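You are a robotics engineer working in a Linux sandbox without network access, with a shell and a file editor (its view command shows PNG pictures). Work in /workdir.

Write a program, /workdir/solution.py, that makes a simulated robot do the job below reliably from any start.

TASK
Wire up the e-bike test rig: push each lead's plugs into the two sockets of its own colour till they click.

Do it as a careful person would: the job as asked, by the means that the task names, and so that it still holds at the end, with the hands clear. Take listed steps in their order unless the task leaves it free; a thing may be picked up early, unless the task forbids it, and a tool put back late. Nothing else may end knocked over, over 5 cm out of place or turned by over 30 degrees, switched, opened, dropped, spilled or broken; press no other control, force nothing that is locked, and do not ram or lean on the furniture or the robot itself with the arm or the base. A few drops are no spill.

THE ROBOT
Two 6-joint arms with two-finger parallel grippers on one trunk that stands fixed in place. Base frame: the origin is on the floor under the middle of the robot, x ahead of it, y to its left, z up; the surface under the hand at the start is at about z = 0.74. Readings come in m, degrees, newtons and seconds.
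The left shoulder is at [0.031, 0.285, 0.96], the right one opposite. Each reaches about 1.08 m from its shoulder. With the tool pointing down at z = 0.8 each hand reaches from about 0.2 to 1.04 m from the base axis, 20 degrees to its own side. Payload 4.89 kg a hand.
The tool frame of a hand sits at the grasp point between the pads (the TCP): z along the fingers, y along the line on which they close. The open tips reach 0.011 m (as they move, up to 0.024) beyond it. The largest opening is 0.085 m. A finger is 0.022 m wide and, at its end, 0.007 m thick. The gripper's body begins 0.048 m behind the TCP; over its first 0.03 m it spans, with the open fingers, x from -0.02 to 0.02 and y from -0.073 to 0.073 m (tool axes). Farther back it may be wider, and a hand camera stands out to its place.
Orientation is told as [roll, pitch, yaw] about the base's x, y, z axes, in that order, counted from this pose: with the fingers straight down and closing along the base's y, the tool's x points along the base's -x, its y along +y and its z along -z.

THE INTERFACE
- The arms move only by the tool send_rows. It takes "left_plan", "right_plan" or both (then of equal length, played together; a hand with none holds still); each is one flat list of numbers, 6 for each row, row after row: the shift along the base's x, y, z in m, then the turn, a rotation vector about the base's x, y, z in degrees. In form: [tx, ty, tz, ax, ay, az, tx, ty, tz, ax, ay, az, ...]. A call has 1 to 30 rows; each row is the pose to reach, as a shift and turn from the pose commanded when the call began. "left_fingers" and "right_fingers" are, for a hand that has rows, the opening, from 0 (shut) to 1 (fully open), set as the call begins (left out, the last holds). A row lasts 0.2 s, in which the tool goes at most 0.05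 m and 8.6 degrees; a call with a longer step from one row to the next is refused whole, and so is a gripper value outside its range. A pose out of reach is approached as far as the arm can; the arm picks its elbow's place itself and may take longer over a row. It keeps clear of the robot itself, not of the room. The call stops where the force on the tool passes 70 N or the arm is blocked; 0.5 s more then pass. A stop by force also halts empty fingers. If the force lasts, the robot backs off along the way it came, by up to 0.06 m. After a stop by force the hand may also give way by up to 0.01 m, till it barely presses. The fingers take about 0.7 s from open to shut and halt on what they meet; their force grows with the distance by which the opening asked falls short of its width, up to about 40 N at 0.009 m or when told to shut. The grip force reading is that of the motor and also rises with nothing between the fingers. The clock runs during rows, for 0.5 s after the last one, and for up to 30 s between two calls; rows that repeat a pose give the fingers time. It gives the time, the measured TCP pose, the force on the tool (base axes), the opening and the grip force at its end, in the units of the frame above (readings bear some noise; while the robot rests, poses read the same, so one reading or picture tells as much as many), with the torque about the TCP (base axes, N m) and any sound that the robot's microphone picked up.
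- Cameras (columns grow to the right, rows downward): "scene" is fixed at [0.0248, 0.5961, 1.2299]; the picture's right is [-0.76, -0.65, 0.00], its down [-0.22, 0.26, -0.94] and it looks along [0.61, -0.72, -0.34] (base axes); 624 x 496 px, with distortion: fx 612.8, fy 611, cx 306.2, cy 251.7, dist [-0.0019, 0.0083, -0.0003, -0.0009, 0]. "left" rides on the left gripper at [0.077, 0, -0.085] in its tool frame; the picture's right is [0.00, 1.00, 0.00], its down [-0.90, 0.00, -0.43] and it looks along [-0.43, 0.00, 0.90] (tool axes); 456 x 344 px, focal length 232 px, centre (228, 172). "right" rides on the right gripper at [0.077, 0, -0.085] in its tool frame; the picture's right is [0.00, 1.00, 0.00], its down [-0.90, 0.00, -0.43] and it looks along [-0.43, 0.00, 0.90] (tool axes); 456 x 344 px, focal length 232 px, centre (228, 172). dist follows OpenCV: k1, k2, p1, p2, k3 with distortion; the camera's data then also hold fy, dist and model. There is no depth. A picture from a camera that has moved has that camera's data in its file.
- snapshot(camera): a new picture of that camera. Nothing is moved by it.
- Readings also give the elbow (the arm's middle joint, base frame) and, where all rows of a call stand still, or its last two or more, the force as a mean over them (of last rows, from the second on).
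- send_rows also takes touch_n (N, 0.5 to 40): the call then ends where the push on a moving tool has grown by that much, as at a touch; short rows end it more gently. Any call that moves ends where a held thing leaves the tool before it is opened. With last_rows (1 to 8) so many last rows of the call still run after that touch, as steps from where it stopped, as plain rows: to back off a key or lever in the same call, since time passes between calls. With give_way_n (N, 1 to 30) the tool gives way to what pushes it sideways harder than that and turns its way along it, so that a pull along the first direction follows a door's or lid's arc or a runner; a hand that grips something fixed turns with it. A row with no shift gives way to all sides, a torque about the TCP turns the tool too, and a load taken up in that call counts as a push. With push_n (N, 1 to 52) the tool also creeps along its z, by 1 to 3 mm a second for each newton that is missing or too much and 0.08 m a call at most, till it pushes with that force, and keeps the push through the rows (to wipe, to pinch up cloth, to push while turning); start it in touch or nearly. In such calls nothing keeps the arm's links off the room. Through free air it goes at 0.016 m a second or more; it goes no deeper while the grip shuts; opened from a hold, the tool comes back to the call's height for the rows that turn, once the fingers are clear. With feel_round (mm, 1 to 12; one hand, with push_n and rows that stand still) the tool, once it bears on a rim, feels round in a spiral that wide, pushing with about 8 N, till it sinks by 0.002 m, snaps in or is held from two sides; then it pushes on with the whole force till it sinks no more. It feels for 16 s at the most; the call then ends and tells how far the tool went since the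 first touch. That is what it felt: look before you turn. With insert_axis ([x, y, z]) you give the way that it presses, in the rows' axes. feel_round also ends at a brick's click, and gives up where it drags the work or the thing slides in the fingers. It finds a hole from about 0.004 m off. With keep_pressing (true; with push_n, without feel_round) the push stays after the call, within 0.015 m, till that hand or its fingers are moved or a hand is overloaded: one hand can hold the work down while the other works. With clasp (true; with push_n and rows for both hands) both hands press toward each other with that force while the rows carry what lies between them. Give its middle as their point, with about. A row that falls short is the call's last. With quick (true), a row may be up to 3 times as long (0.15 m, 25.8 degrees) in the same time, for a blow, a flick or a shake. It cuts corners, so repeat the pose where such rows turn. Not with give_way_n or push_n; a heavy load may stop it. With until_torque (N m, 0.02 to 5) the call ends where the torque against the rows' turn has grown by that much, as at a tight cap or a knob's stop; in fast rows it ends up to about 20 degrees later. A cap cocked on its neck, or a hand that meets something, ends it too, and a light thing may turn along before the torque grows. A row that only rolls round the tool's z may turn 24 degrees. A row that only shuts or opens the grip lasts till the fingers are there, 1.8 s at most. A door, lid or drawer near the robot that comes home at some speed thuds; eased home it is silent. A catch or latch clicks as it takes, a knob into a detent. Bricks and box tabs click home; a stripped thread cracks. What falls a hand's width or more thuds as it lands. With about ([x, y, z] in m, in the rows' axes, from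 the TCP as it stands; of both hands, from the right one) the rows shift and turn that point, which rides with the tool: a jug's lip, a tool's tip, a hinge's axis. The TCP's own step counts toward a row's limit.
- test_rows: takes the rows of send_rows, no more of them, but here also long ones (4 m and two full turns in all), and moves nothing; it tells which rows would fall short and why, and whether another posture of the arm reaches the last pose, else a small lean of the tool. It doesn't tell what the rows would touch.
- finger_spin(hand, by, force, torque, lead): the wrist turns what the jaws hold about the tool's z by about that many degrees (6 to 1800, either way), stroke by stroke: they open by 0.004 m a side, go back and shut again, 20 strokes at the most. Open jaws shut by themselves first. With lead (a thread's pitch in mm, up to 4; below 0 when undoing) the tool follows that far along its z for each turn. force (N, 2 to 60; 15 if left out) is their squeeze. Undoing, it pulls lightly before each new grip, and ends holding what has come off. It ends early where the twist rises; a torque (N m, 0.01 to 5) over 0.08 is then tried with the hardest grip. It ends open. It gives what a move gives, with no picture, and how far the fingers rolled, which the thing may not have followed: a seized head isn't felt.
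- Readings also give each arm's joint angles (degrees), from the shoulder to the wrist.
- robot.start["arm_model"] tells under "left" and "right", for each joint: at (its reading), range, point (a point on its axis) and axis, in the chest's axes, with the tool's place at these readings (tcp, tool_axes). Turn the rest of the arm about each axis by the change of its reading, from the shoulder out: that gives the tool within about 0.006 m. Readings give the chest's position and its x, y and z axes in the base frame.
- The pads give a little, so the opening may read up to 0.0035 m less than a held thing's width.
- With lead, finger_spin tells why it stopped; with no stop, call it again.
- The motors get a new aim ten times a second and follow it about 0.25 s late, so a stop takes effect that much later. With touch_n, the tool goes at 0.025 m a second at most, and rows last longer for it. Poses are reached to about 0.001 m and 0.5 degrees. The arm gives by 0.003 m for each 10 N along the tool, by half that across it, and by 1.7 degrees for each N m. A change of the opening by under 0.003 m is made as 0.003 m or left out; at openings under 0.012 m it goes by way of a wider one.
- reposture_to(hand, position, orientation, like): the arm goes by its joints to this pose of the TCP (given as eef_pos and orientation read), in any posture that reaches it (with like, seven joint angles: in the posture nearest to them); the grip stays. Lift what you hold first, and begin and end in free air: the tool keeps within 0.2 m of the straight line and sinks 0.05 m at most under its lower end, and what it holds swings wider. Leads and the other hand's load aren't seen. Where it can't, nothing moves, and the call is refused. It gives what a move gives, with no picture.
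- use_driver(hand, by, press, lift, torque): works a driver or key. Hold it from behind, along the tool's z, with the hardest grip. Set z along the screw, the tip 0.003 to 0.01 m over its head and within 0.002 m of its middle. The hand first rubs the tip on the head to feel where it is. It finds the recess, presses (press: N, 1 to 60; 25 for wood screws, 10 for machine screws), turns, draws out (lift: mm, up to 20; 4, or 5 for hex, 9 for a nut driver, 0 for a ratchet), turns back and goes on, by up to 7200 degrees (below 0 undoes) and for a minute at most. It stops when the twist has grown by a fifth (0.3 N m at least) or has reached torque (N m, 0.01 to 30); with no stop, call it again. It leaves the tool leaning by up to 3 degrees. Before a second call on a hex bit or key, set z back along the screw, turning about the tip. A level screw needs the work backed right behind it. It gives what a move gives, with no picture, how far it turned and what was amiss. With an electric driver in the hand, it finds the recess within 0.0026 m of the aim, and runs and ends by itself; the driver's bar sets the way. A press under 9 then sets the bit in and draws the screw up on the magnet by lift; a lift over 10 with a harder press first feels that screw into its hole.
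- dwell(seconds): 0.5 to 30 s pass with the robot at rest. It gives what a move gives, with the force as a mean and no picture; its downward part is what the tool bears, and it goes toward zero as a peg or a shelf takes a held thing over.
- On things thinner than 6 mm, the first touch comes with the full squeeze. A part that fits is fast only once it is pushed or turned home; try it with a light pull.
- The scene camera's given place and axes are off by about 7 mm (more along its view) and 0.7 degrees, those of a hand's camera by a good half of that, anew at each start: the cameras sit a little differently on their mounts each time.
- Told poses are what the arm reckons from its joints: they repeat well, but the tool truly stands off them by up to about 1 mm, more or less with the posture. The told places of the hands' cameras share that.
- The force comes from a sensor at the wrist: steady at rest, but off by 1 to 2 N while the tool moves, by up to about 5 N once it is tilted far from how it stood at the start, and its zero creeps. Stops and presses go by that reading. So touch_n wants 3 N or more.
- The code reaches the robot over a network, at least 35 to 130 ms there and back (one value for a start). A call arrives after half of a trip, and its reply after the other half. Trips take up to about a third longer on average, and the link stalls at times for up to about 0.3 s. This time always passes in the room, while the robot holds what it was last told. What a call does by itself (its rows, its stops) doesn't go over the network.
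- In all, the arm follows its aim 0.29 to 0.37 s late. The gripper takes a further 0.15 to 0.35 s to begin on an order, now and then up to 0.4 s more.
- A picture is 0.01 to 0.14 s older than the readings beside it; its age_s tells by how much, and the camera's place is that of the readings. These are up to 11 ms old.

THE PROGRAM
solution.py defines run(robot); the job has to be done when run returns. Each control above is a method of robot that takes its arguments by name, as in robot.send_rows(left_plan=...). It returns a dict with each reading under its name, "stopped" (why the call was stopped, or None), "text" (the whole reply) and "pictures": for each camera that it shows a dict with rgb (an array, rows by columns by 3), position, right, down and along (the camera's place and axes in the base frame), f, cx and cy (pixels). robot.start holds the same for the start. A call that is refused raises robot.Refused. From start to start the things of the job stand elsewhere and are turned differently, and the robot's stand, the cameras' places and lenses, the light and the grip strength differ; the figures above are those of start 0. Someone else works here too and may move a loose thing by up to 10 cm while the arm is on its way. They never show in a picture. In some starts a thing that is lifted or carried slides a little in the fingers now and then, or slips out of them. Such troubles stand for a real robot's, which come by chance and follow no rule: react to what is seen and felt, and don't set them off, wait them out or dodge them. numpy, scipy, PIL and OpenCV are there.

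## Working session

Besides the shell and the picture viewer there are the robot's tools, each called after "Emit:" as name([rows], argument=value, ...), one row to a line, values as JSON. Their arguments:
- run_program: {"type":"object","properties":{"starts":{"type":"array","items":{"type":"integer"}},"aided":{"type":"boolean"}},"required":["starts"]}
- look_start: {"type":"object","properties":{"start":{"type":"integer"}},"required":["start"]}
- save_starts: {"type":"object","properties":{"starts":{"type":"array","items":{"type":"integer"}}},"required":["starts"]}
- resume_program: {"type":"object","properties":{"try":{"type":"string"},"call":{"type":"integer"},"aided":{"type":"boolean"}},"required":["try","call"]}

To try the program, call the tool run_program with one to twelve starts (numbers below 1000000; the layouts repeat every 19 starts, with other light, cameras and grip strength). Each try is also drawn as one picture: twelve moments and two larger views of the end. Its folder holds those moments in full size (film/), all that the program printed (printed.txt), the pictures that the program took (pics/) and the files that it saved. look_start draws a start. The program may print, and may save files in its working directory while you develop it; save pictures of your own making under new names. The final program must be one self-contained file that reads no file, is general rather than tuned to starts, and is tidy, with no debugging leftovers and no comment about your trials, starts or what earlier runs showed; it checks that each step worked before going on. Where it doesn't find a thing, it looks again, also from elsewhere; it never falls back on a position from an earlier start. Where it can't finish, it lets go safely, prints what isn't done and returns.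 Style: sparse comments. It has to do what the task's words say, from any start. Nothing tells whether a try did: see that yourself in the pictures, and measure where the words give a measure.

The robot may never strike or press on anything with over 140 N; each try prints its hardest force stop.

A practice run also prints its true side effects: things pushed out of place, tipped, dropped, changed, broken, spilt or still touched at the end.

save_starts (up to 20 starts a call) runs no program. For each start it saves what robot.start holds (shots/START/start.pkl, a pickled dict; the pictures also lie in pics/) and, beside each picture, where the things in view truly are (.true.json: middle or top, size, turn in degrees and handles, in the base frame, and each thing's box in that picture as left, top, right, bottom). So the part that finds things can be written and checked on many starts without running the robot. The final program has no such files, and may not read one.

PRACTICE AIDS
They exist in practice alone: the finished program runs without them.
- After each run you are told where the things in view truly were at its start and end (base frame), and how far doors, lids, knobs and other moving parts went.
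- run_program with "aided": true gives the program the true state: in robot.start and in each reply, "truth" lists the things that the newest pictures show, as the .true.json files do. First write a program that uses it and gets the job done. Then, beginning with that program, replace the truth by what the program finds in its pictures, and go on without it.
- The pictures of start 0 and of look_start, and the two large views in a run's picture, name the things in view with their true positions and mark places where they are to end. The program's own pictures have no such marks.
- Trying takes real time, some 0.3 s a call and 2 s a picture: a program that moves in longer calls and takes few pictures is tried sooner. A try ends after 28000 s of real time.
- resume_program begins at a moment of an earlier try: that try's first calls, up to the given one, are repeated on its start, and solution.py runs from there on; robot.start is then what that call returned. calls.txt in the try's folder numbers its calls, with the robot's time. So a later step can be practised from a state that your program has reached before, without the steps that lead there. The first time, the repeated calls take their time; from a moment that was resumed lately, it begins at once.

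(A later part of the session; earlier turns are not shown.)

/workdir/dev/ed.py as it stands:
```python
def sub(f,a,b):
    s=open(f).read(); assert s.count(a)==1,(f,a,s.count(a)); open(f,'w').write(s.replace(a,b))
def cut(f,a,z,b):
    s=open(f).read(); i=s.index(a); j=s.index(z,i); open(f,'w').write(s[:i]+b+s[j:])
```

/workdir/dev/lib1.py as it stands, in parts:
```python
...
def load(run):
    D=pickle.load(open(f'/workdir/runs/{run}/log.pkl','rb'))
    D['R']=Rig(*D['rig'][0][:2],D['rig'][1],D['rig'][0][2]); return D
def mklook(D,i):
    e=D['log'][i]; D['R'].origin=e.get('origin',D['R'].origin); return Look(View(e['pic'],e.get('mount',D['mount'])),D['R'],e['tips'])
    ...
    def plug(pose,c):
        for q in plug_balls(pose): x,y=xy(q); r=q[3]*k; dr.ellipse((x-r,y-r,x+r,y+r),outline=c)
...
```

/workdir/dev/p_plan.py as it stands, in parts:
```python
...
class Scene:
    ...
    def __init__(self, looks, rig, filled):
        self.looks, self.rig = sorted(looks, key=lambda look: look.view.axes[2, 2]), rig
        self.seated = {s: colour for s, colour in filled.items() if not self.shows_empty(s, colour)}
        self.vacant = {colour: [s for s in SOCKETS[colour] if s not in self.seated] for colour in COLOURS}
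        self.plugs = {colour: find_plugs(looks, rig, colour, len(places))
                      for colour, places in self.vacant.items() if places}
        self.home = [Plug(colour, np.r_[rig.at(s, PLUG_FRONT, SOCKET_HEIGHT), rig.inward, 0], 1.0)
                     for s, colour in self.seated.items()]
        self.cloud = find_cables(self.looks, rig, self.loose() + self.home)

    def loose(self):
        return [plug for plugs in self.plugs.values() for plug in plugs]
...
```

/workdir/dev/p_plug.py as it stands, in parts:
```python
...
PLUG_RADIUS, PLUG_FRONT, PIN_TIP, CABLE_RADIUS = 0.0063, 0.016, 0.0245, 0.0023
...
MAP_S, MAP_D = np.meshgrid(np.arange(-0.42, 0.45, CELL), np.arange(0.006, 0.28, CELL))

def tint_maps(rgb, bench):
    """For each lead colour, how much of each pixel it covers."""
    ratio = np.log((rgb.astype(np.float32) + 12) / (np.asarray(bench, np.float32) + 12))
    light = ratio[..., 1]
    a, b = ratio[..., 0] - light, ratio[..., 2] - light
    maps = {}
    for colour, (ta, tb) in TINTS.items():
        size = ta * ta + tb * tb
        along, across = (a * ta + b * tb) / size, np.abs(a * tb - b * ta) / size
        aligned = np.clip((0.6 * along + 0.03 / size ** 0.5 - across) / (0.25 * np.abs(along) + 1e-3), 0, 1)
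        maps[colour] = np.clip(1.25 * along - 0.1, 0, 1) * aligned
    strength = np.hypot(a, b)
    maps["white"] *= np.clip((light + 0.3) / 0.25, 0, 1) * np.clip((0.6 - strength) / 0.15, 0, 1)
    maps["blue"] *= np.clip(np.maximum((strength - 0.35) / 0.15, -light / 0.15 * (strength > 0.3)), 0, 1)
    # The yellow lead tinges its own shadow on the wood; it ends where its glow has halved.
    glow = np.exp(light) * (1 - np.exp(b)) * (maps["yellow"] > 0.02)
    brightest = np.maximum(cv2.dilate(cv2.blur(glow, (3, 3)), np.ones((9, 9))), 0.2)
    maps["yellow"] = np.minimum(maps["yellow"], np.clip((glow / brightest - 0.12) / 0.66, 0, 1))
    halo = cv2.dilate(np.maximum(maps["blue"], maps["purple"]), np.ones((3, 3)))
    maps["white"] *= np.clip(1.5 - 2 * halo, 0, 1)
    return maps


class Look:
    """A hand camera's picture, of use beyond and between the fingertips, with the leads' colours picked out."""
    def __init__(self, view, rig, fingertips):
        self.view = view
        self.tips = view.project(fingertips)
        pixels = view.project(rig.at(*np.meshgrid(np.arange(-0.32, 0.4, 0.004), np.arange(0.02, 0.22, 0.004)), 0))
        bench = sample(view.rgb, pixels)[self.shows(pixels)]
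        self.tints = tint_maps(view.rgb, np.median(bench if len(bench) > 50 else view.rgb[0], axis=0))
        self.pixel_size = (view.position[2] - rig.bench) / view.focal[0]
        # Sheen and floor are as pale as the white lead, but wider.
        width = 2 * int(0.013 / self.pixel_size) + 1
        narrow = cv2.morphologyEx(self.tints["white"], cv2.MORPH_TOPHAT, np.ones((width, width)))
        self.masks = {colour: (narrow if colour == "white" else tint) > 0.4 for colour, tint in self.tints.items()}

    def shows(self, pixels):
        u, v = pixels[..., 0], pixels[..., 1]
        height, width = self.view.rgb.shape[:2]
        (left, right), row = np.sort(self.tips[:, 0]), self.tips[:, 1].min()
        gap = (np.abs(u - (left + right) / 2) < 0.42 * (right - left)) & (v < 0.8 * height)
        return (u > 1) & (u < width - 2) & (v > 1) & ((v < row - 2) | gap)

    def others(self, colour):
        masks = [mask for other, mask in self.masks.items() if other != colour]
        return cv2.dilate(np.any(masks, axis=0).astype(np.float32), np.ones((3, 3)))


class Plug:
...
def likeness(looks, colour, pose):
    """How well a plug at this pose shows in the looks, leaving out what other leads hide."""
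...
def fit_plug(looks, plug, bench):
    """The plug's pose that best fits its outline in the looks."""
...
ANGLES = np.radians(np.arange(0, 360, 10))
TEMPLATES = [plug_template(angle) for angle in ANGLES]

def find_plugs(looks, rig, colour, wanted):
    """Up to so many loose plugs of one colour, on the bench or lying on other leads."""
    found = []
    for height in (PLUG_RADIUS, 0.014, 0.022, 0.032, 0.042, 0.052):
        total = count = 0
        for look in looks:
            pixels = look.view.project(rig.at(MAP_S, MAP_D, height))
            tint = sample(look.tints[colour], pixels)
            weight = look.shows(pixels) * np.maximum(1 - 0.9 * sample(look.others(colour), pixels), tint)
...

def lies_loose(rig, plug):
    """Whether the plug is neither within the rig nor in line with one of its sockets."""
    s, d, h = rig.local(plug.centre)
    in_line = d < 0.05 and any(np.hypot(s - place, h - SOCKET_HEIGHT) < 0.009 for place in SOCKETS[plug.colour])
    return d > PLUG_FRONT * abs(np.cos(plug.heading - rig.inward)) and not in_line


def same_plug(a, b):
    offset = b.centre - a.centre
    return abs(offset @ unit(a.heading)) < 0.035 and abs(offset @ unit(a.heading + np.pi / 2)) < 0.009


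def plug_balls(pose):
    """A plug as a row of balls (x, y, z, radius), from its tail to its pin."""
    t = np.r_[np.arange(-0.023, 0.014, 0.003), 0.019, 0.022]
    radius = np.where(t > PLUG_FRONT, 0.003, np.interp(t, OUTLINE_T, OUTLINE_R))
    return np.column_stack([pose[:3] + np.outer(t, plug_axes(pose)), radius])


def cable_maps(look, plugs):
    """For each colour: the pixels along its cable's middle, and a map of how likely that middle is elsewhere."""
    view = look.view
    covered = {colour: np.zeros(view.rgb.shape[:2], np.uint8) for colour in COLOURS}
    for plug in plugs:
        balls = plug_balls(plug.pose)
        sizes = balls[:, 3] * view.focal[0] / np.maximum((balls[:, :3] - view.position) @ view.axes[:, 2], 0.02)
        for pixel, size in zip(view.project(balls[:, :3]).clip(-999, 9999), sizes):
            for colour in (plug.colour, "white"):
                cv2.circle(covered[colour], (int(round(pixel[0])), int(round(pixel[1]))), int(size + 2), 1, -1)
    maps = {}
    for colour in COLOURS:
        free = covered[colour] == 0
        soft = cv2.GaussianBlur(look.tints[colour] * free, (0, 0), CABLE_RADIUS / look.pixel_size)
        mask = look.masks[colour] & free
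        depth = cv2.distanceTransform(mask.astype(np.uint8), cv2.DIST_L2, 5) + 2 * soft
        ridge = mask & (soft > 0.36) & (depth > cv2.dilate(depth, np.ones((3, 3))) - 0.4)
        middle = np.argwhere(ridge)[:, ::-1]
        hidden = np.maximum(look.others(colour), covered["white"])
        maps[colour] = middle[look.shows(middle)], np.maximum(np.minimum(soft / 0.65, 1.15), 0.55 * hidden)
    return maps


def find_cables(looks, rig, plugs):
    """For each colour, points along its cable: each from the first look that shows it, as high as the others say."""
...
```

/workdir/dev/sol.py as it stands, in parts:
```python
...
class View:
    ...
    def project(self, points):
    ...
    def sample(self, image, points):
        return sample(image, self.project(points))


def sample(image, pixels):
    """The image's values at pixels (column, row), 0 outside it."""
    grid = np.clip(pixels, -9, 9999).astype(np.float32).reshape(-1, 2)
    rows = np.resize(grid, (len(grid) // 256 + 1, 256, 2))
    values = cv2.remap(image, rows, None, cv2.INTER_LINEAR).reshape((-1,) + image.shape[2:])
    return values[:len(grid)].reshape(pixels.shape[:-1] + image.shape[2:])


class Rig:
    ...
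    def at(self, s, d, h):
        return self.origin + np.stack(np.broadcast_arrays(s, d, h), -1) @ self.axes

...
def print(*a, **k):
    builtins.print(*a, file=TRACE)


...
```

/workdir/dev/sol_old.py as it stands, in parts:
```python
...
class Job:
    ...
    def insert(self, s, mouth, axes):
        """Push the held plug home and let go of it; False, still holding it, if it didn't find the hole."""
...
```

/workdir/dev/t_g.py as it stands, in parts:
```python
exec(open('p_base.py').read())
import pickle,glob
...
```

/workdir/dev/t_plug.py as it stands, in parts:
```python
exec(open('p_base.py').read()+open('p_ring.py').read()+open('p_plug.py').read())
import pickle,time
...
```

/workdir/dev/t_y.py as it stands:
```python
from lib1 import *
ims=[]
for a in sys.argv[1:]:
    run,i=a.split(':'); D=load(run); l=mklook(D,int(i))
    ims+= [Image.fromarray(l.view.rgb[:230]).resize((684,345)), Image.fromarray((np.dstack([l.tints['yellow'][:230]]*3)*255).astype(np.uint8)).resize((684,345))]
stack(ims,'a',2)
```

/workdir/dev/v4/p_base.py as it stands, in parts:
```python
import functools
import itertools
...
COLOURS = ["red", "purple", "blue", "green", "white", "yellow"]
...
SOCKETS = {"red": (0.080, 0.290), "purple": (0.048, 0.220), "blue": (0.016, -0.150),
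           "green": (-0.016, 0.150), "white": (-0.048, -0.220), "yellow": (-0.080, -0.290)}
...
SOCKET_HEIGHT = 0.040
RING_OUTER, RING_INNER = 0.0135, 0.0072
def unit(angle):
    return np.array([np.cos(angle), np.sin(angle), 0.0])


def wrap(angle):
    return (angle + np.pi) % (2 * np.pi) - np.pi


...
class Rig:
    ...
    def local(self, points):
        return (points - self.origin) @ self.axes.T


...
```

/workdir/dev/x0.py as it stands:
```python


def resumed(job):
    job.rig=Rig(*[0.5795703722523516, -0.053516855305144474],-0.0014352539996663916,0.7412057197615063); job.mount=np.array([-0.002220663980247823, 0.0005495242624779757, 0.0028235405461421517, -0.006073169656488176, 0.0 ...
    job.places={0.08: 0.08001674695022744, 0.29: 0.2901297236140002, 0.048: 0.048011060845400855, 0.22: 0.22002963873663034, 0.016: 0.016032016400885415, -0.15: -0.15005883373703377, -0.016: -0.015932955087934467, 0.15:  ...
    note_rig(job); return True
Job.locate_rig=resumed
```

View /workdir/view/a.png

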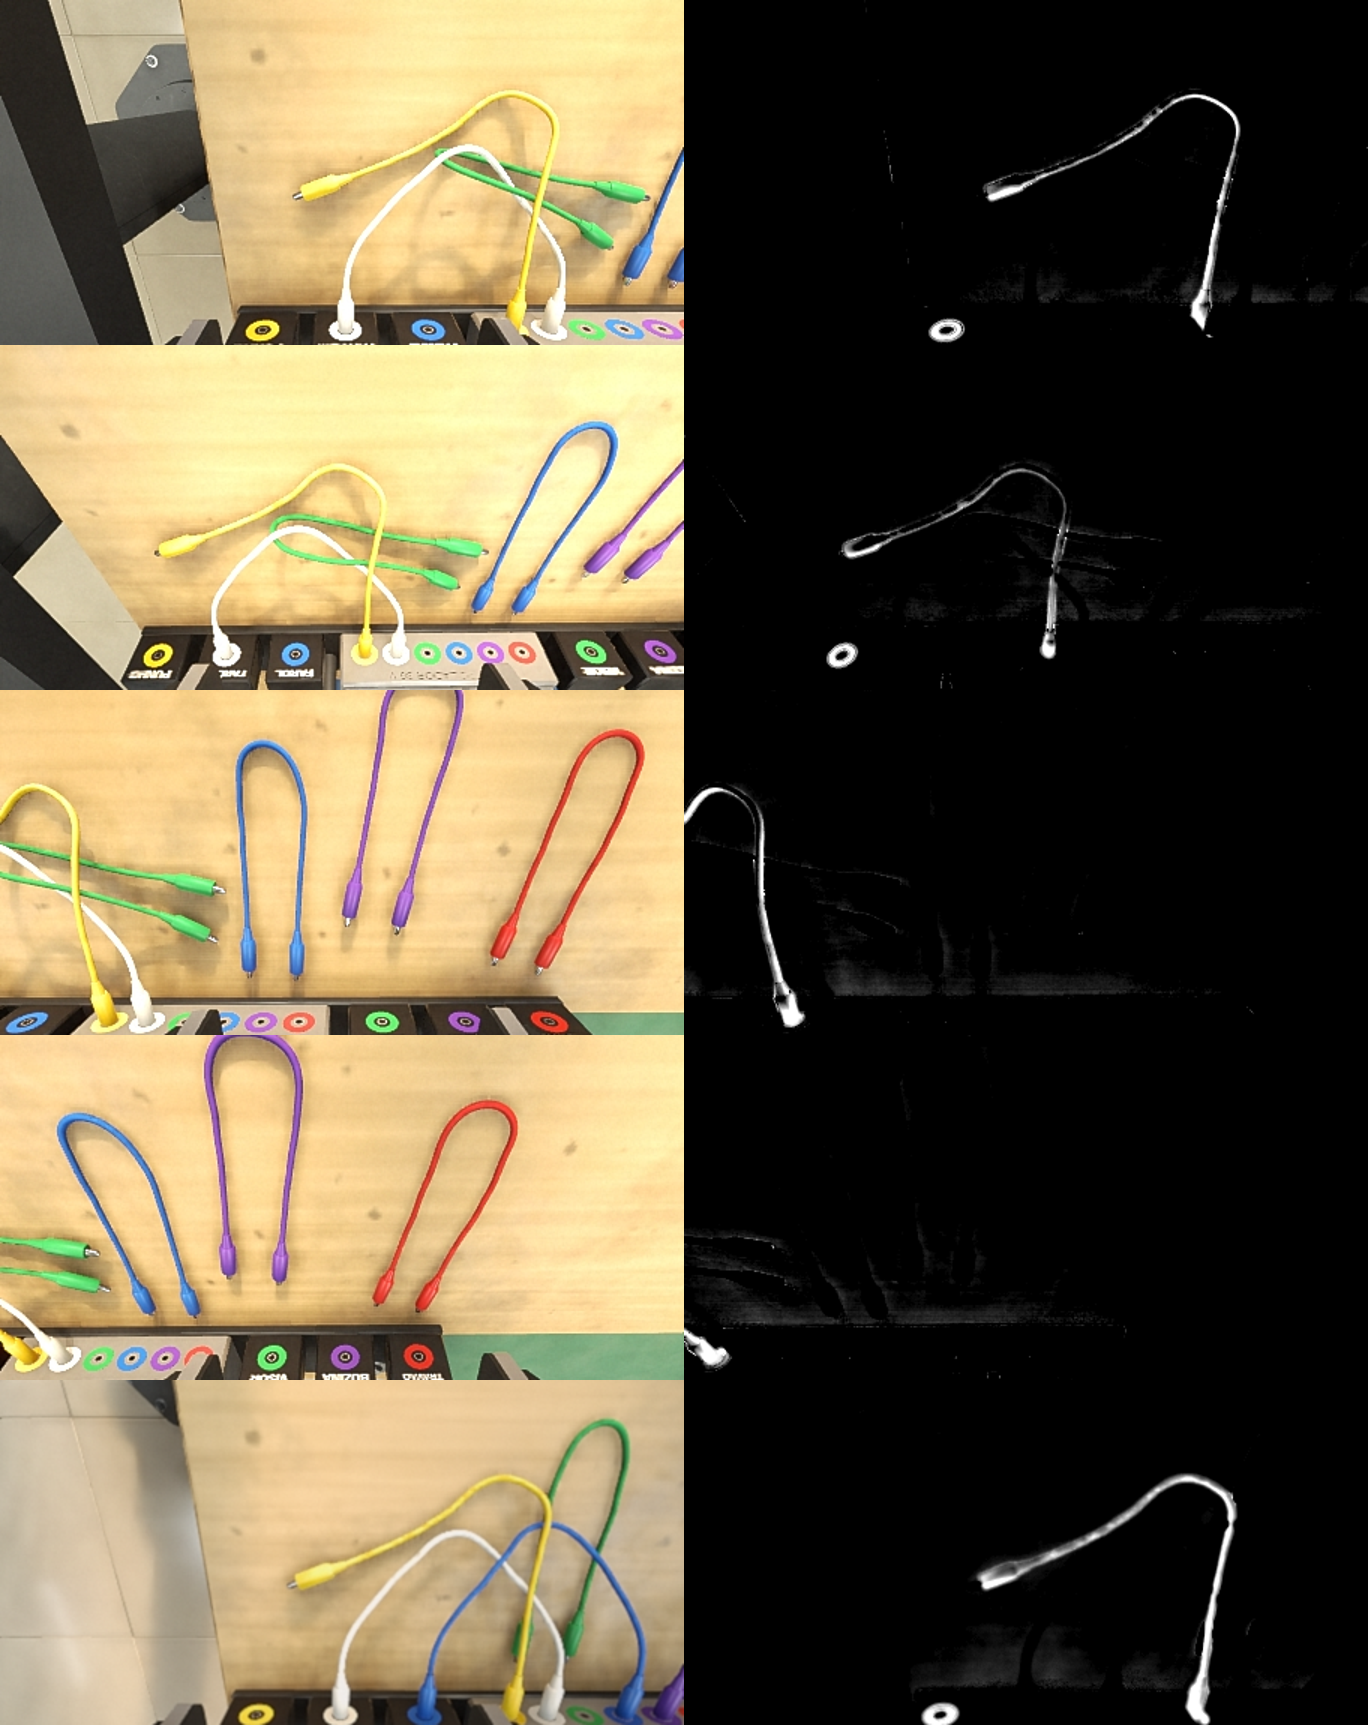

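```bash
cd /workdir/dev; cat > t_y2.py <<'E'
from lib1 import *
np.set_printoptions(linewidth=200,precision=2,suppress=True)
for a,u,v in (('023_start49:18',215,124),('023_start49:19',120,133),('020_start45:54',210,131)):
    run,i=a.split(':'); D=load(run); l=mklook(D,int(i)); rgb=l.view.rgb
    pixels = l.view.project(D['R'].at(*np.meshgrid(np.arange(-0.32, 0.4, 0.004), np.arange(0.02, 0.22, 0.004)), 0))
    bench=np.median(sample(rgb, pixels)[l.shows(pixels)],axis=0); print(a,bench)
    for r in range(v-10,v+12):
        px=rgb[r,u]; ra=np.log((px+12.)/(bench+12)); print(px,np.array([ra[1],ra[0]-ra[1],ra[2]-ra[1]]),'%.2f'%l.tints['yellow'][r,u])
E
python t_y2.py
```

```text
023_start49:18 [244. 209. 143.]
[214 174 113] [-0.17  0.05 -0.04] 0.00
[208 167 107] [-0.21  0.06 -0.05] 0.00
[208 169 105] [-0.2   0.05 -0.08] 0.04
[193 161  87] [-0.24  0.02 -0.2 ] 0.24
[250 229 140] [ 0.09 -0.06 -0.11] 0.08
[255 255 156] [ 0.19 -0.15 -0.11] 0.00
[255 255 157] [ 0.19 -0.15 -0.1 ] 0.00
[255 255 158] [ 0.19 -0.15 -0.1 ] 0.00
[255 255 150] [ 0.19 -0.15 -0.14] 0.00
[255 255 134] [ 0.19 -0.15 -0.25] 0.16
[255 254 119] [ 0.19 -0.14 -0.35] 0.49
[255 252  98] [ 0.18 -0.14 -0.52] 0.77
[255 238  71] [ 0.12 -0.08 -0.75] 1.00
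[247 220  48] [ 0.05 -0.04 -1.  ] 1.00
[241 209  42] [ 0.   -0.01 -1.05] 1.00
[241 208  62] [-0.   -0.01 -0.73] 1.00
[217 184  78] [-0.12  0.01 -0.42] 0.54
[179 146  77] [-0.34  0.04 -0.22] 0.15
[187 156 105] [-0.27  0.02 -0.01] 0.00
[185 153 106] [-0.29  0.03  0.02] 0.00
[190 157 110] [-0.27  0.03  0.03] 0.00
[193 159 110] [-0.26  0.03  0.02] 0.00
023_start49:19 [253. 223. 154.]
[227 184 121] [-0.18  0.08 -0.04] 0.00
[212 170 108] [-0.26  0.09 -0.07] 0.00
[205 162  99] [-0.3  0.1 -0.1] 0.00
[203 165  92] [-0.28  0.07 -0.18] 0.21
[189 159  71] [-0.32  0.04 -0.38] 0.53
[255 255 155] [ 0.13 -0.12 -0.12] 0.00
[255 255 158] [ 0.13 -0.12 -0.1 ] 0.00
[255 255 167] [ 0.13 -0.12 -0.05] 0.00
[255 255 174] [ 0.13 -0.12 -0.01] 0.00
[255 254 175] [ 0.12 -0.12 -0.  ] 0.00
[254 254 174] [ 0.12 -0.12 -0.01] 0.00
[255 255 168] [ 0.13 -0.12 -0.05] 0.00
[255 253 142] [ 0.12 -0.11 -0.2 ] 0.16
[255 250 106] [ 0.11 -0.1  -0.45] 0.65
[250 234  71] [ 0.05 -0.06 -0.74] 1.00
[245 219  74] [-0.02 -0.01 -0.64] 0.97
[227 194  92] [-0.13  0.03 -0.34] 0.46
[205 169 102] [-0.26  0.06 -0.11] 0.09
[193 156 101] [-0.34  0.08 -0.05] 0.00
[196 158 107] [-0.32  0.08 -0.01] 0.00
[199 163 110] [-0.29  0.07 -0.01] 0.00
[204 170 114] [-0.26  0.05 -0.02] 0.00
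020_start45:54 [202. 178. 136.]
[188 154 101] [-0.14  0.07 -0.13] 0.12
[184 151  92] [-0.15  0.07 -0.2 ] 0.23
[187 158  87] [-0.11  0.04 -0.29] 0.38
[221 200 113] [ 0.11 -0.02 -0.28] 0.36
[246 233 134] [ 0.25 -0.07 -0.27] 0.35
[249 242 139] [ 0.29 -0.09 -0.27] 0.35
[246 242 140] [ 0.29 -0.1  -0.26] 0.34
[246 242 140] [ 0.29 -0.1  -0.26] 0.34
[246 241 136] [ 0.29 -0.1  -0.29] 0.38
[247 239 125] [ 0.28 -0.09 -0.36] 0.49
[247 233 110] [ 0.25 -0.06 -0.45] 0.65
[244 224  89] [ 0.22 -0.04 -0.6 ] 0.90
[234 209  63] [ 0.15 -0.01 -0.83] 1.00
[225 197  52] [ 0.1   0.01 -0.93] 1.00
[215 187  62] [ 0.05  0.01 -0.74] 1.00
[195 169  77] [-0.05  0.02 -0.46] 0.62
[173 148  86] [-0.17  0.03 -0.24] 0.23
[169 144  98] [-0.2   0.03 -0.1 ] 0.00
[166 142 102] [-0.21  0.03 -0.05] 0.00
[165 141 101] [-0.22  0.03 -0.05] 0.00
[166 142 101] [-0.21  0.03 -0.06] 0.00
[171 146 104] [-0.18  0.03 -0.06] 0.00
```

```bash
cd /workdir/dev; cat bench.py | head -40; cat mkbench.py | head -20; python - <<'E'
from ed import *
sub('p_plug.py','''def tint_maps(rgb, bench):
    """For each lead colour, how much of each pixel it covers."""''','''def tint_maps(rgb, bench, window):
    """For each lead colour, how much of each pixel it covers; window is a patch wider than a plug."""''')
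sub('p_plug.py','''    halo = cv2.dilate(''','''    # Its lit side is as pale as the wood, but less red.
    paler = cv2.morphologyEx(cv2.blur(a, (2, 2)) * 0 + a, cv2.MORPH_BLACKHAT, window)
    lit = np.min([(np.minimum(paler, -a) - 0.03) / 0.05, (light - 0.03) / 0.06, (0.07 - b) / 0.06], axis=0)
    maps["yellow"] = np.maximum(maps["yellow"], lit.clip(0, 1))
    halo = cv2.dilate(''')
sub('p_plug.py','cv2.blur(a, (2, 2)) * 0 + a','a')
sub('p_plug.py','''        self.tints = tint_maps(view.rgb, np.median(bench if len(bench) > 50 else view.rgb[0], axis=0))
        self.pixel_size = (view.position[2] - rig.bench) / view.focal[0]
        # Sheen and floor are as pale as the white lead, but wider.
        width = 2 * int(0.013 / self.pixel_size) + 1
        narrow = cv2.morphologyEx(self.tints["white"], cv2.MORPH_TOPHAT, np.ones((width, width)))
''','''        self.pixel_size = (view.position[2] - rig.bench) / view.focal[0]
        window = np.ones([2 * int(0.013 / self.pixel_size) + 1] * 2)
        self.tints = tint_maps(view.rgb, np.median(bench if len(bench) > 50 else view.rgb[0], axis=0), window)
        # Sheen and floor are as pale as the white lead, but wider.
        narrow = cv2.morphologyEx(self.tints["white"], cv2.MORPH_TOPHAT, window)
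''')
E
python build.py; python t_y.py 023_start49:18 023_start49:19 023_start49:20 023_start60:0 020_start45:54
```

```text
from lib1 import *
import sol
cases=pickle.load(open('bench.pkl','rb'))
def evaluate(fit,name,Lk=None):
    rows={}
    for c in cases:
        rig=Rig(*c['rig'][0][:2],c['rig'][1],c['rig'][0][2]); looks=[(Lk or sol.Look)(View(e['pic'],c['mount']),rig,e['tips']) for e in c['es']]
        p=fit(looks,Plug(c['col'],c['pose'],0),rig); t=c['truth']
        if t: e=p.centre-np.array(t['centre'])-[0,0,rig.bench-0.74]; pe=np.degrees(p.pitch)-(t['tilt']-90); ax=e@unit(p.heading)
        elif c['col']=='yellow': e=p.centre*[0,0,1]-[0,0,rig.bench+0.0063]; pe=np.degrees(p.pitch); ax=0
        else: continue
        rows.setdefault(c['col'],[]).append((ax*1e3,e[2]*1e3,pe,e[2]*1e3+24.5*np.radians(pe),p.score))
    print(name)
    for col,r in rows.items():
        r=np.array(r); print('  %-7s n%2d mean'%(col,len(r)),r.mean(0).round(2),'sd',r[:,:4].std(0).round(2),'worst pin',np.abs(r[:,3]).max().round(1),'min sc',r[:,4].min().round(2))
if __name__=='__main__': evaluate(lambda looks,p,rig: fit_plug(looks+looks[-1:],p,rig.bench),'now')
from lib1 import *
cases=[]
for run in sorted(r.split('/')[-2] for pat in sys.argv[1:] for r in glob.glob(f'/workdir/runs/{pat}*/log.pkl')):
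    D=load(run); L=D['log']; rig=D['R']
    for i,e in enumerate(L):
        if e['tag']!='hover' or i<4 or any(L[j]['tag']!='survey' for j in range(i-4,i)): continue
        looks=[mklook(D,j) for j in range(i-4,i+1)]; aim=e['p']+0.095*e['R'][:,2]
        col=max(COLOURS,key=lambda c:sample(cv2.blur(looks[-1].tints[c],(9,9)),looks[-1].view.project(aim)[None])[0])
        ps=find_plugs(looks[:4],rig,col,2)
        if not ps: continue
        p=min(ps,key=lambda p:np.linalg.norm(p.centre-aim))
        if np.linalg.norm(p.centre-aim)>0.01: continue
        T=[t for j in range(i,i-5,-1) for t in L[j]['truth'] or [] if t['name']==col+' plug' and np.linalg.norm(np.array(t['centre'])-p.centre)<0.008]
        cases.append(dict(run=run,i=i,col=col,pose=p.pose,truth=T[0] if T else None,es=[dict(pic=L[j]['pic'],tips=L[j]['tips']) for j in range(i-4,i+1)],mount=D['mount'],rig=D['rig']))
pickle.dump(cases,open('bench.pkl','wb')); print(len(cases)); print(cases[0]['truth'])
1528 lines
```

View /workdir/view/a.png

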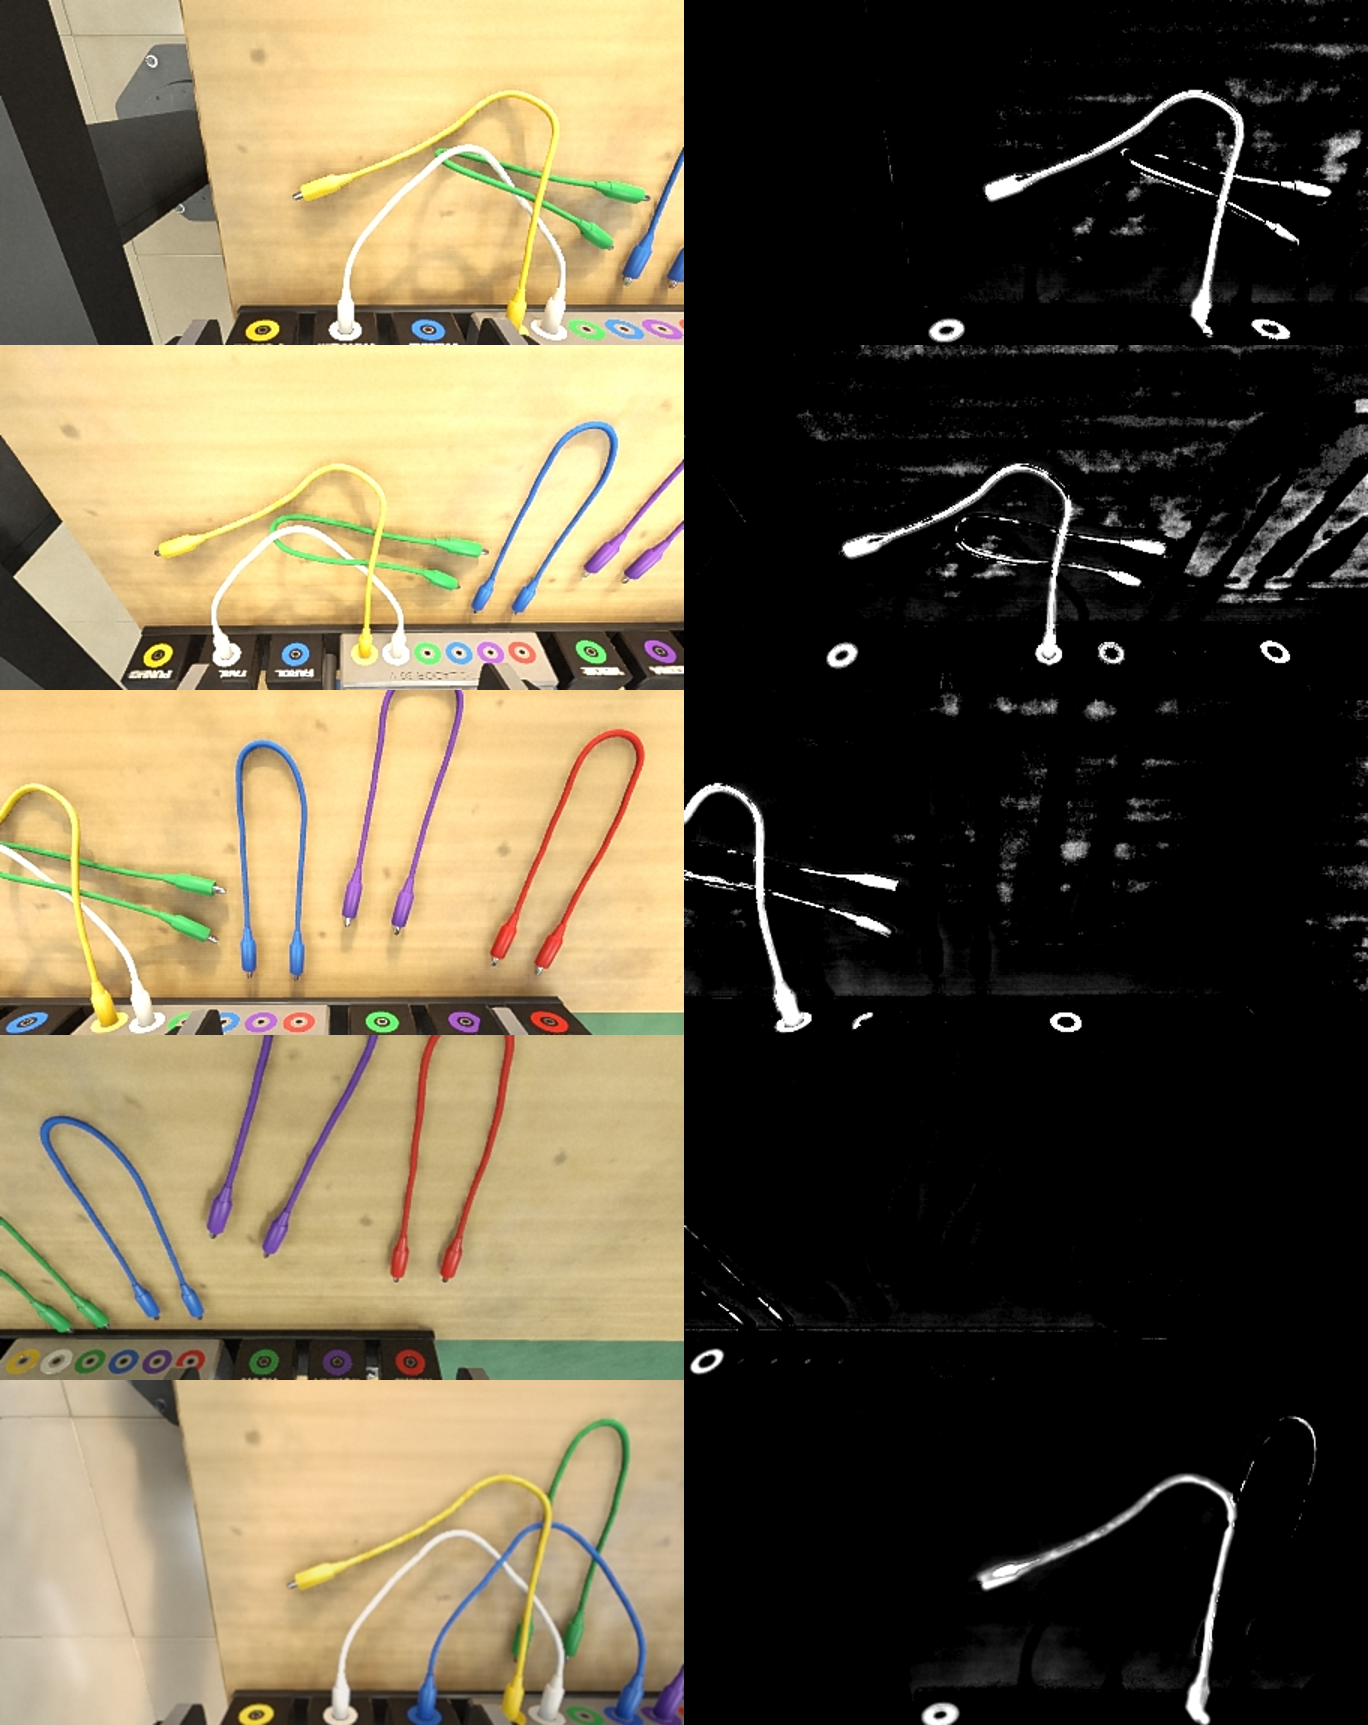

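```bash
cd /workdir/dev; python - <<'E'
from ed import *
cut('p_plug.py','    # Its lit side is','    halo = cv2.dilate(','''    # Its lit side is as pale as the wood, but less red.
    lit = np.min([(-a - 0.05) / 0.05, (a + 0.25) / 0.05, (light - 0.03) / 0.06, (0.07 - b) / 0.06], axis=0).clip(0)
    maps["yellow"] = np.minimum(maps["yellow"] + lit * (cv2.dilate(maps["yellow"], window) > 0.7), 1)
''')
sub('p_plug.py','''    def others(self, colour):''','''    def silhouette(self, balls, margin):
        """Where balls (x, y, z, radius) show in the picture, with a margin in pixels."""
        view, mask = self.view, np.zeros(self.view.rgb.shape[:2], np.uint8)
        sizes = balls[:, 3] * view.focal[0] / np.maximum((balls[:, :3] - view.position) @ view.axes[:, 2], 0.02)
        for pixel, size in zip(view.project(balls[:, :3]).clip(-999, 9999).round().astype(int), sizes):
            cv2.circle(mask, pixel.tolist(), int(size + margin), 1, -1)
        return mask > 0

    def without(self, colour, balls):
        """The same look with things of this colour that are accounted for taken as hiding what lies behind them."""
        look, known = copy.copy(self), self.silhouette(balls, 0.5)
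        look.tints = {**self.tints, colour: self.tints[colour] * ~known}
        look.masks = {**self.masks, "known": self.masks.get("known", False) | known}
        return look

    def others(self, colour):''')
sub('p_base.py','import functools','import copy\nimport functools')
cut('p_plug.py','''    view = look.view
    covered = {''','    maps = {}\n    for colour in COLOURS:\n        free','''    covered = {colour: np.zeros(look.view.rgb.shape[:2], bool) for colour in COLOURS}
    for plug in plugs:
        for colour in (plug.colour, "white"):
            covered[colour] |= look.silhouette(plug_balls(plug.pose), 2)
''')
sub('p_plug.py','free = covered[colour] == 0','free = ~covered[colour]')
cut('p_plug.py','def find_plugs(','def lies_loose','''def find_plugs(looks, rig, colour, home):
    """The loose plugs of one colour, on the bench or lying on other leads; home are those that are in."""
    wanted, found = 2 - len(home), []
    rings = np.insert(rig.at(np.array(SOCKETS[colour]), 0, SOCKET_HEIGHT), 3, RING_OUTER, axis=1)
    looks = [look.without(colour, np.concatenate([rings] + [plug_balls(plug.pose) for plug in home])) for look in looks]
    for height in (PLUG_RADIUS, 0.014, 0.022, 0.032, 0.042, 0.052):
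        for centre, heading in spot_plugs(looks, rig, colour, height, wanted + 2):
            found += [fit_plug(looks, Plug(colour, np.r_[centre + shift * unit(turn), turn, 0], 0), rig.bench)
                      for turn, shift in ((heading, 0), (heading + np.pi, -0.006))]
        plugs, rest = [], looks
        for plug in sorted(found, key=lambda plug: -plug.score):
            if (len(plugs) < wanted and lies_loose(rig, plug) and not any(same_plug(other, plug) for other in plugs)
                    and min(plug.score, likeness(rest, colour, plug.pose)) > 0.5):
                plugs.append(plug)
                rest = [look.without(colour, plug_balls(plug.pose)) for look in rest]
        if len(plugs) == wanted and plugs[-1].score > 0.8:
            break
    return plugs


''')
sub('p_plug.py','def find_plugs(','''def spot_plugs(looks, rig, colour, height, count):
    """Middles and headings of up to so many shapes like a plug at this height."""
    total = weights = 0
    for look in looks:
        pixels = look.view.project(rig.at(MAP_S, MAP_D, height))
        tint = sample(look.tints[colour], pixels)
        weight = look.shows(pixels) * np.maximum(1 - 0.9 * sample(look.others(colour), pixels), tint)
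        total, weights = total + tint * weight, weights + weight
    image = (total / np.maximum(weights, 0.5)).astype(np.float32)
    scores = np.array([cv2.filter2D(image, -1, shape, borderType=cv2.BORDER_CONSTANT) for shape in TEMPLATES])
    best, spots = scores.max(0), []
    while len(spots) < count and best.max() > 0.35:
        cell = np.unravel_index(best.argmax(), best.shape)
        best[np.hypot(MAP_S - MAP_S[cell], MAP_D - MAP_D[cell]) < 0.012] = 0
        spots.append((rig.at(MAP_S[cell], MAP_D[cell], height), rig.yaw + ANGLES[scores.argmax(0)[cell]]))
    return spots


def find_plugs(''')
sub('p_plug.py','rig.yaw + ANGLES[scores.argmax(0)[cell]]','rig.yaw + ANGLES[scores[(..., *cell)].argmax()]')
sub('p_plan.py','''        self.plugs = {colour: find_plugs(looks, rig, colour, len(places))
                      for colour, places in self.vacant.items() if places}
''','')
sub('p_plan.py','''        self.cloud = find_cables(self.looks, rig, self.loose() + self.home)

    def loose''','''        self.plugs = {colour: find_plugs(looks, rig, colour, [plug for plug in self.home if plug.colour == colour])
                      for colour in COLOURS if self.vacant[colour]}
        self.cloud = find_cables(self.looks, rig, self.loose() + self.home)

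    def loose''')
E
python build.py
cat > t_high.py <<'E'
from lib1 import *
import sol_old, sol
def desc(R,p):
    s,d,h=R.local(p.centre)*1e3
    return '(%.0f,%.0f,%.0f %.0f/%.0f %.2f)'%(s,d,h,np.degrees(wrap(p.heading-R.inward)),np.degrees(p.pitch),p.score)
for a in sys.argv[1:]:
  pat,_,rng=a.partition(':')
  for f in sorted(glob.glob(f'/workdir/runs/{pat}/log.pkl')):
    run=f.split('/')[-2]; D=load(run); L=D['log']; i=0; t0=time.time(); low={}
    lo,hi=map(int,rng.split('-')) if rng else (0,9999)
    while i<len(L):
        tag=L[i]['tag']
        if tag in('survey','other'):
            k=4 if tag=='survey' else 5
            if lo<=i<=hi:
                looks=[mklook(D,i+j) for j in range(k)]; R=D['R']; seated=L[i]['seated']
                olooks=[sol_old.Look(l.view,R,L[i+j]['tips']) for j,l in enumerate(looks)]
                for c in COLOURS:
                    home=[Plug(c,np.r_[R.at(s,PLUG_FRONT,SOCKET_HEIGHT),R.inward,0],1) for s in SOCKETS[c] if s in seated]
                    w=2-len(home)
                    if not w: continue
                    old=sol_old.find_plugs(olooks,R,c,w)
                    new=sol.find_plugs(looks,R,c,home)
                    so,sn=' '.join(desc(R,p) for p in old),' '.join(desc(R,p) for p in new)
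                    same=len(old)==len(new)==w and all(min(np.linalg.norm(p.centre-q.centre)+0.02*abs(wrap(p.heading-q.heading)) for q in old)<0.003 for p in new)
                    if new: low[c]=np.minimum(low.get(c,[1,1]),[min([p.score for p in old]+[1]),new[-1].score])
                    if not same: print(run,'#%d'%i,tag[0],c[:3],w,so+' => '+sn,flush=True)
            i+=k
        else: i+=1
    print(run,'lowest',' '.join('%s %.2f>%.2f'%(c[:3],*v) for c,v in low.items() if v.min()<0.8),flush=True)
E
pkill -f t_high; python t_y.py 023_start49:18 023_start49:19 023_start60:3 020_start45:54;  (OMP_NUM_THREADS=1 python t_high.py 023_start68:55-130 023_start49 '023_start5*' '023_start60'  > /tmp/h1.txt 2>&1 &) ; (OMP_NUM_THREADS=1 python t_high.py 020_start49 020_start45 '020_start3*' '020_start4[0-46-8]' 020_start50 > /tmp/h2.txt 2>&1 &)
```

```text
1546 lines
```

View /workdir/view/a.png

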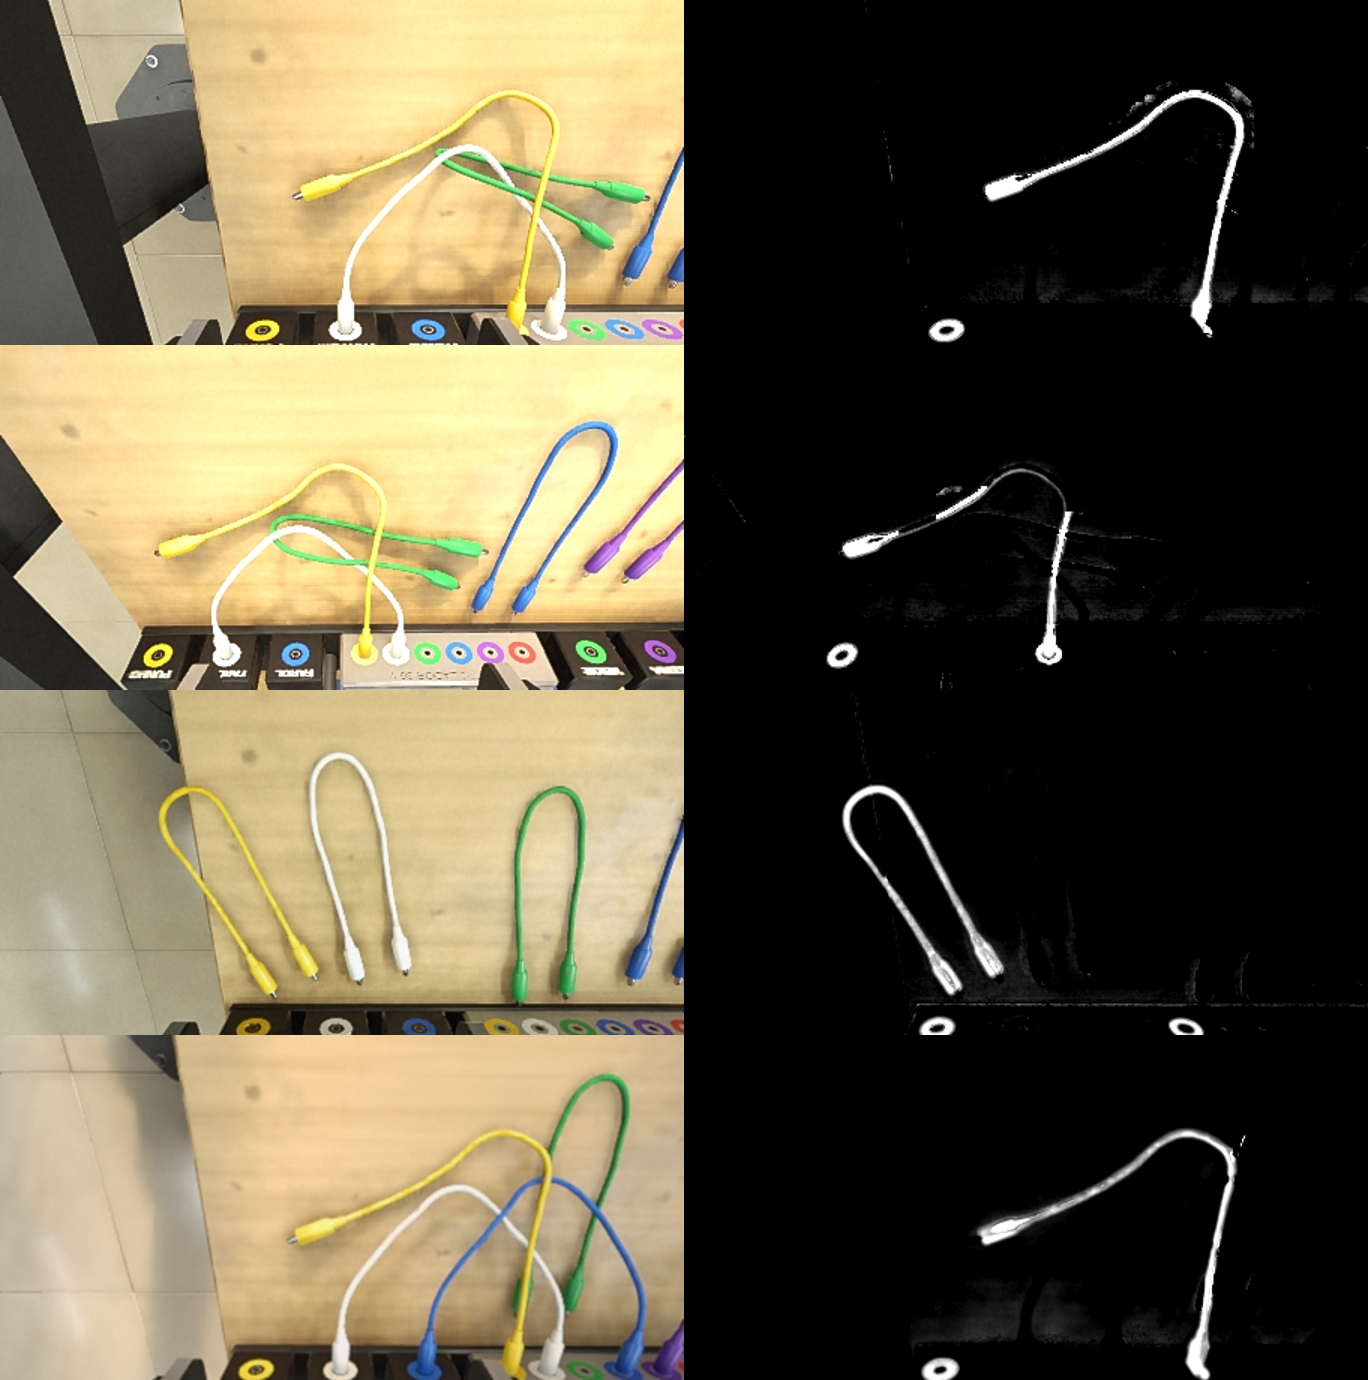

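```bash
sleep 570; cat /tmp/h1.txt /tmp/h2.txt | cut -c1-200
```

```text
023_start68 #71 s gre 2 (17,96,6 56/-4 0.89) (-117,127,10 -136/-8 0.71) => (17,96,6 56/-4 0.89) (1,71,41 62/1 0.89)
023_start68 #77 s gre 1 (-70,97,18 -131/-15 0.50) => (1,62,40 72/8 0.78)
023_start68 #82 s gre 1 (-74,99,17 -133/-17 0.59) => (1,62,40 73/9 0.76)
023_start68 #87 s gre 1 (-70,96,19 -131/-14 0.52) => (-0,63,40 72/7 0.76)
023_start68 #92 s gre 1 (-75,100,16 -134/-17 0.61) => (0,63,40 72/7 0.76)
023_start68 #98 s gre 1  => (0,63,40 73/6 0.76)
023_start68 #102 o gre 1 (-19,10,22 2/0 0.61) => (0,63,41 71/5 0.81)
023_start68 #109 s gre 1 (-82,99,12 -149/0 0.53) => (9,68,40 85/6 0.87)
023_start68 #115 s gre 1  => (13,65,42 81/6 0.85)
023_start68 #119 o gre 1 (-73,99,16 -131/-21 0.64) => (13,65,41 78/3 0.88)
023_start68 #126 s gre 1 (-64,141,13 -137/-15 0.52) => (13,67,41 81/6 0.87)
023_start68 lowest gre 0.50>0.59
023_start49 #18 s yel 1  => (-238,114,6 -70/0 0.88)
023_start49 #22 o yel 1  => (-238,114,6 -71/1 0.92)
023_start49 #29 s yel 1 (-154,138,6 -34/0 0.52) => (-244,95,7 -70/0 0.86)
023_start49 #35 s yel 1  => (-244,95,6 -70/0 0.87)
023_start49 #39 o yel 1  => (-244,95,6 -69/0 0.92)
023_start49 #46 s yel 1  => (-244,94,6 -69/0 0.83)
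023_start49 lowest gre 0.63>0.63 yel 0.52>0.83
023_start51 lowest whi 0.72>0.72
023_start52 lowest 
023_start53 lowest whi 0.78>0.78
023_start54 lowest yel 0.80>0.80
020_start49 #18 s yel 1  => (-238,114,7 -71/0 0.88)
020_start49 lowest gre 0.64>0.64 yel 0.52>0.88
020_start45 lowest yel 0.55>0.65
020_start39 lowest pur 0.53>0.53 yel 0.76>0.77
020_start40 lowest 
020_start41 lowest yel 0.74>0.74
020_start42 lowest whi 0.76>0.78 yel 0.74>0.74
```

```bash
cd /workdir/dev; cat mkx.py; cat x1.py; cat build.py; sleep 420; cat /tmp/h1.txt /tmp/h2.txt | cut -c1-200 | grep -v 023_start68
```

```text
from lib1 import *
D=load(sys.argv[1]); call=int(sys.argv[2]); e=[e for e in D['log'] if e['call']<=call+1][-1]
open('x0.py','w').write(f'''

def resumed(job):
    job.rig=Rig(*{e['origin'][:2].tolist()},{float(D['rig'][1])},{float(D['rig'][0][2])}); job.mount=np.array({e['mount'].tolist()})
    job.places={ {k:float(v) for k,v in D['places'].items()} }; job.filled={e['seated']}
    note_rig(job); return True
Job.locate_rig=resumed
''')

def verbose(job):
    hand=job.hand; old=hand.read
    def read(reply):
        old(reply)
        builtins.print("t%.1f"%reply["time"], (job.rig.local(hand.position)*1e3).round(1), "F",(job.rig.axes@hand.force).round(1), "w%.1f"%(hand.width*1e3), hand.heard, str(reply.get("stopped"))[:60])
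        hand.picture(); hand.picture("scene")
    hand.read=read

def _x(robot):
    job=Job(robot); job.locate_rig(); hand=job.hand; verbose(job)
    job.rise(0.017)
_run=_x
import sys,os
os.chdir('/workdir/dev')
parts=['p_base','p_ring','p_plug','p_hand','p_plan','p_job']
src=''.join(open(p+'.py').read() for p in parts)
final='final' in sys.argv
if final: src=''.join(l for l in src.splitlines(True) if not l.rstrip().endswith('#dbg'))
else: src+=open('p_dbg.py').read()
for extra in sys.argv[1:]:
    if extra.endswith('.py'): src+=open(extra).read()
compile(src,'solution.py','exec')
open('/workdir/solution.py','w').write(src)
if not final: open('/workdir/dev/sol.py','w').write(src)
print(len(src.splitlines()),'lines')
023_start49 #18 s yel 1  => (-238,114,6 -70/0 0.88)
023_start49 #22 o yel 1  => (-238,114,6 -71/1 0.92)
023_start49 #29 s yel 1 (-154,138,6 -34/0 0.52) => (-244,95,7 -70/0 0.86)
023_start49 #35 s yel 1  => (-244,95,6 -70/0 0.87)
023_start49 #39 o yel 1  => (-244,95,6 -69/0 0.92)
023_start49 #46 s yel 1  => (-244,94,6 -69/0 0.83)
023_start49 lowest gre 0.63>0.63 yel 0.52>0.83
023_start51 lowest whi 0.72>0.72
023_start52 lowest 
023_start53 lowest whi 0.78>0.78
023_start54 lowest yel 0.80>0.80
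023_start55 lowest gre 0.76>0.80
023_start56 lowest yel 0.78>0.78
023_start57 lowest pur 0.79>0.79
023_start58 lowest pur 0.58>0.58 gre 0.78>0.78 yel 0.73>0.75
023_start59 lowest 
023_start60 lowest yel 0.64>0.67
020_start49 #18 s yel 1  => (-238,114,7 -71/0 0.88)
020_start49 lowest gre 0.64>0.64 yel 0.52>0.88
020_start45 lowest yel 0.55>0.65
020_start39 lowest pur 0.53>0.53 yel 0.76>0.77
020_start40 lowest 
020_start41 lowest yel 0.74>0.74
020_start42 lowest whi 0.76>0.78 yel 0.74>0.74
020_start43 lowest 
020_start44 lowest whi 0.64>0.64 yel 0.79>0.79
020_start46 lowest 
020_start47 lowest 
020_start48 lowest gre 0.73>0.73 yel 0.78>0.85
020_start50 lowest 
```

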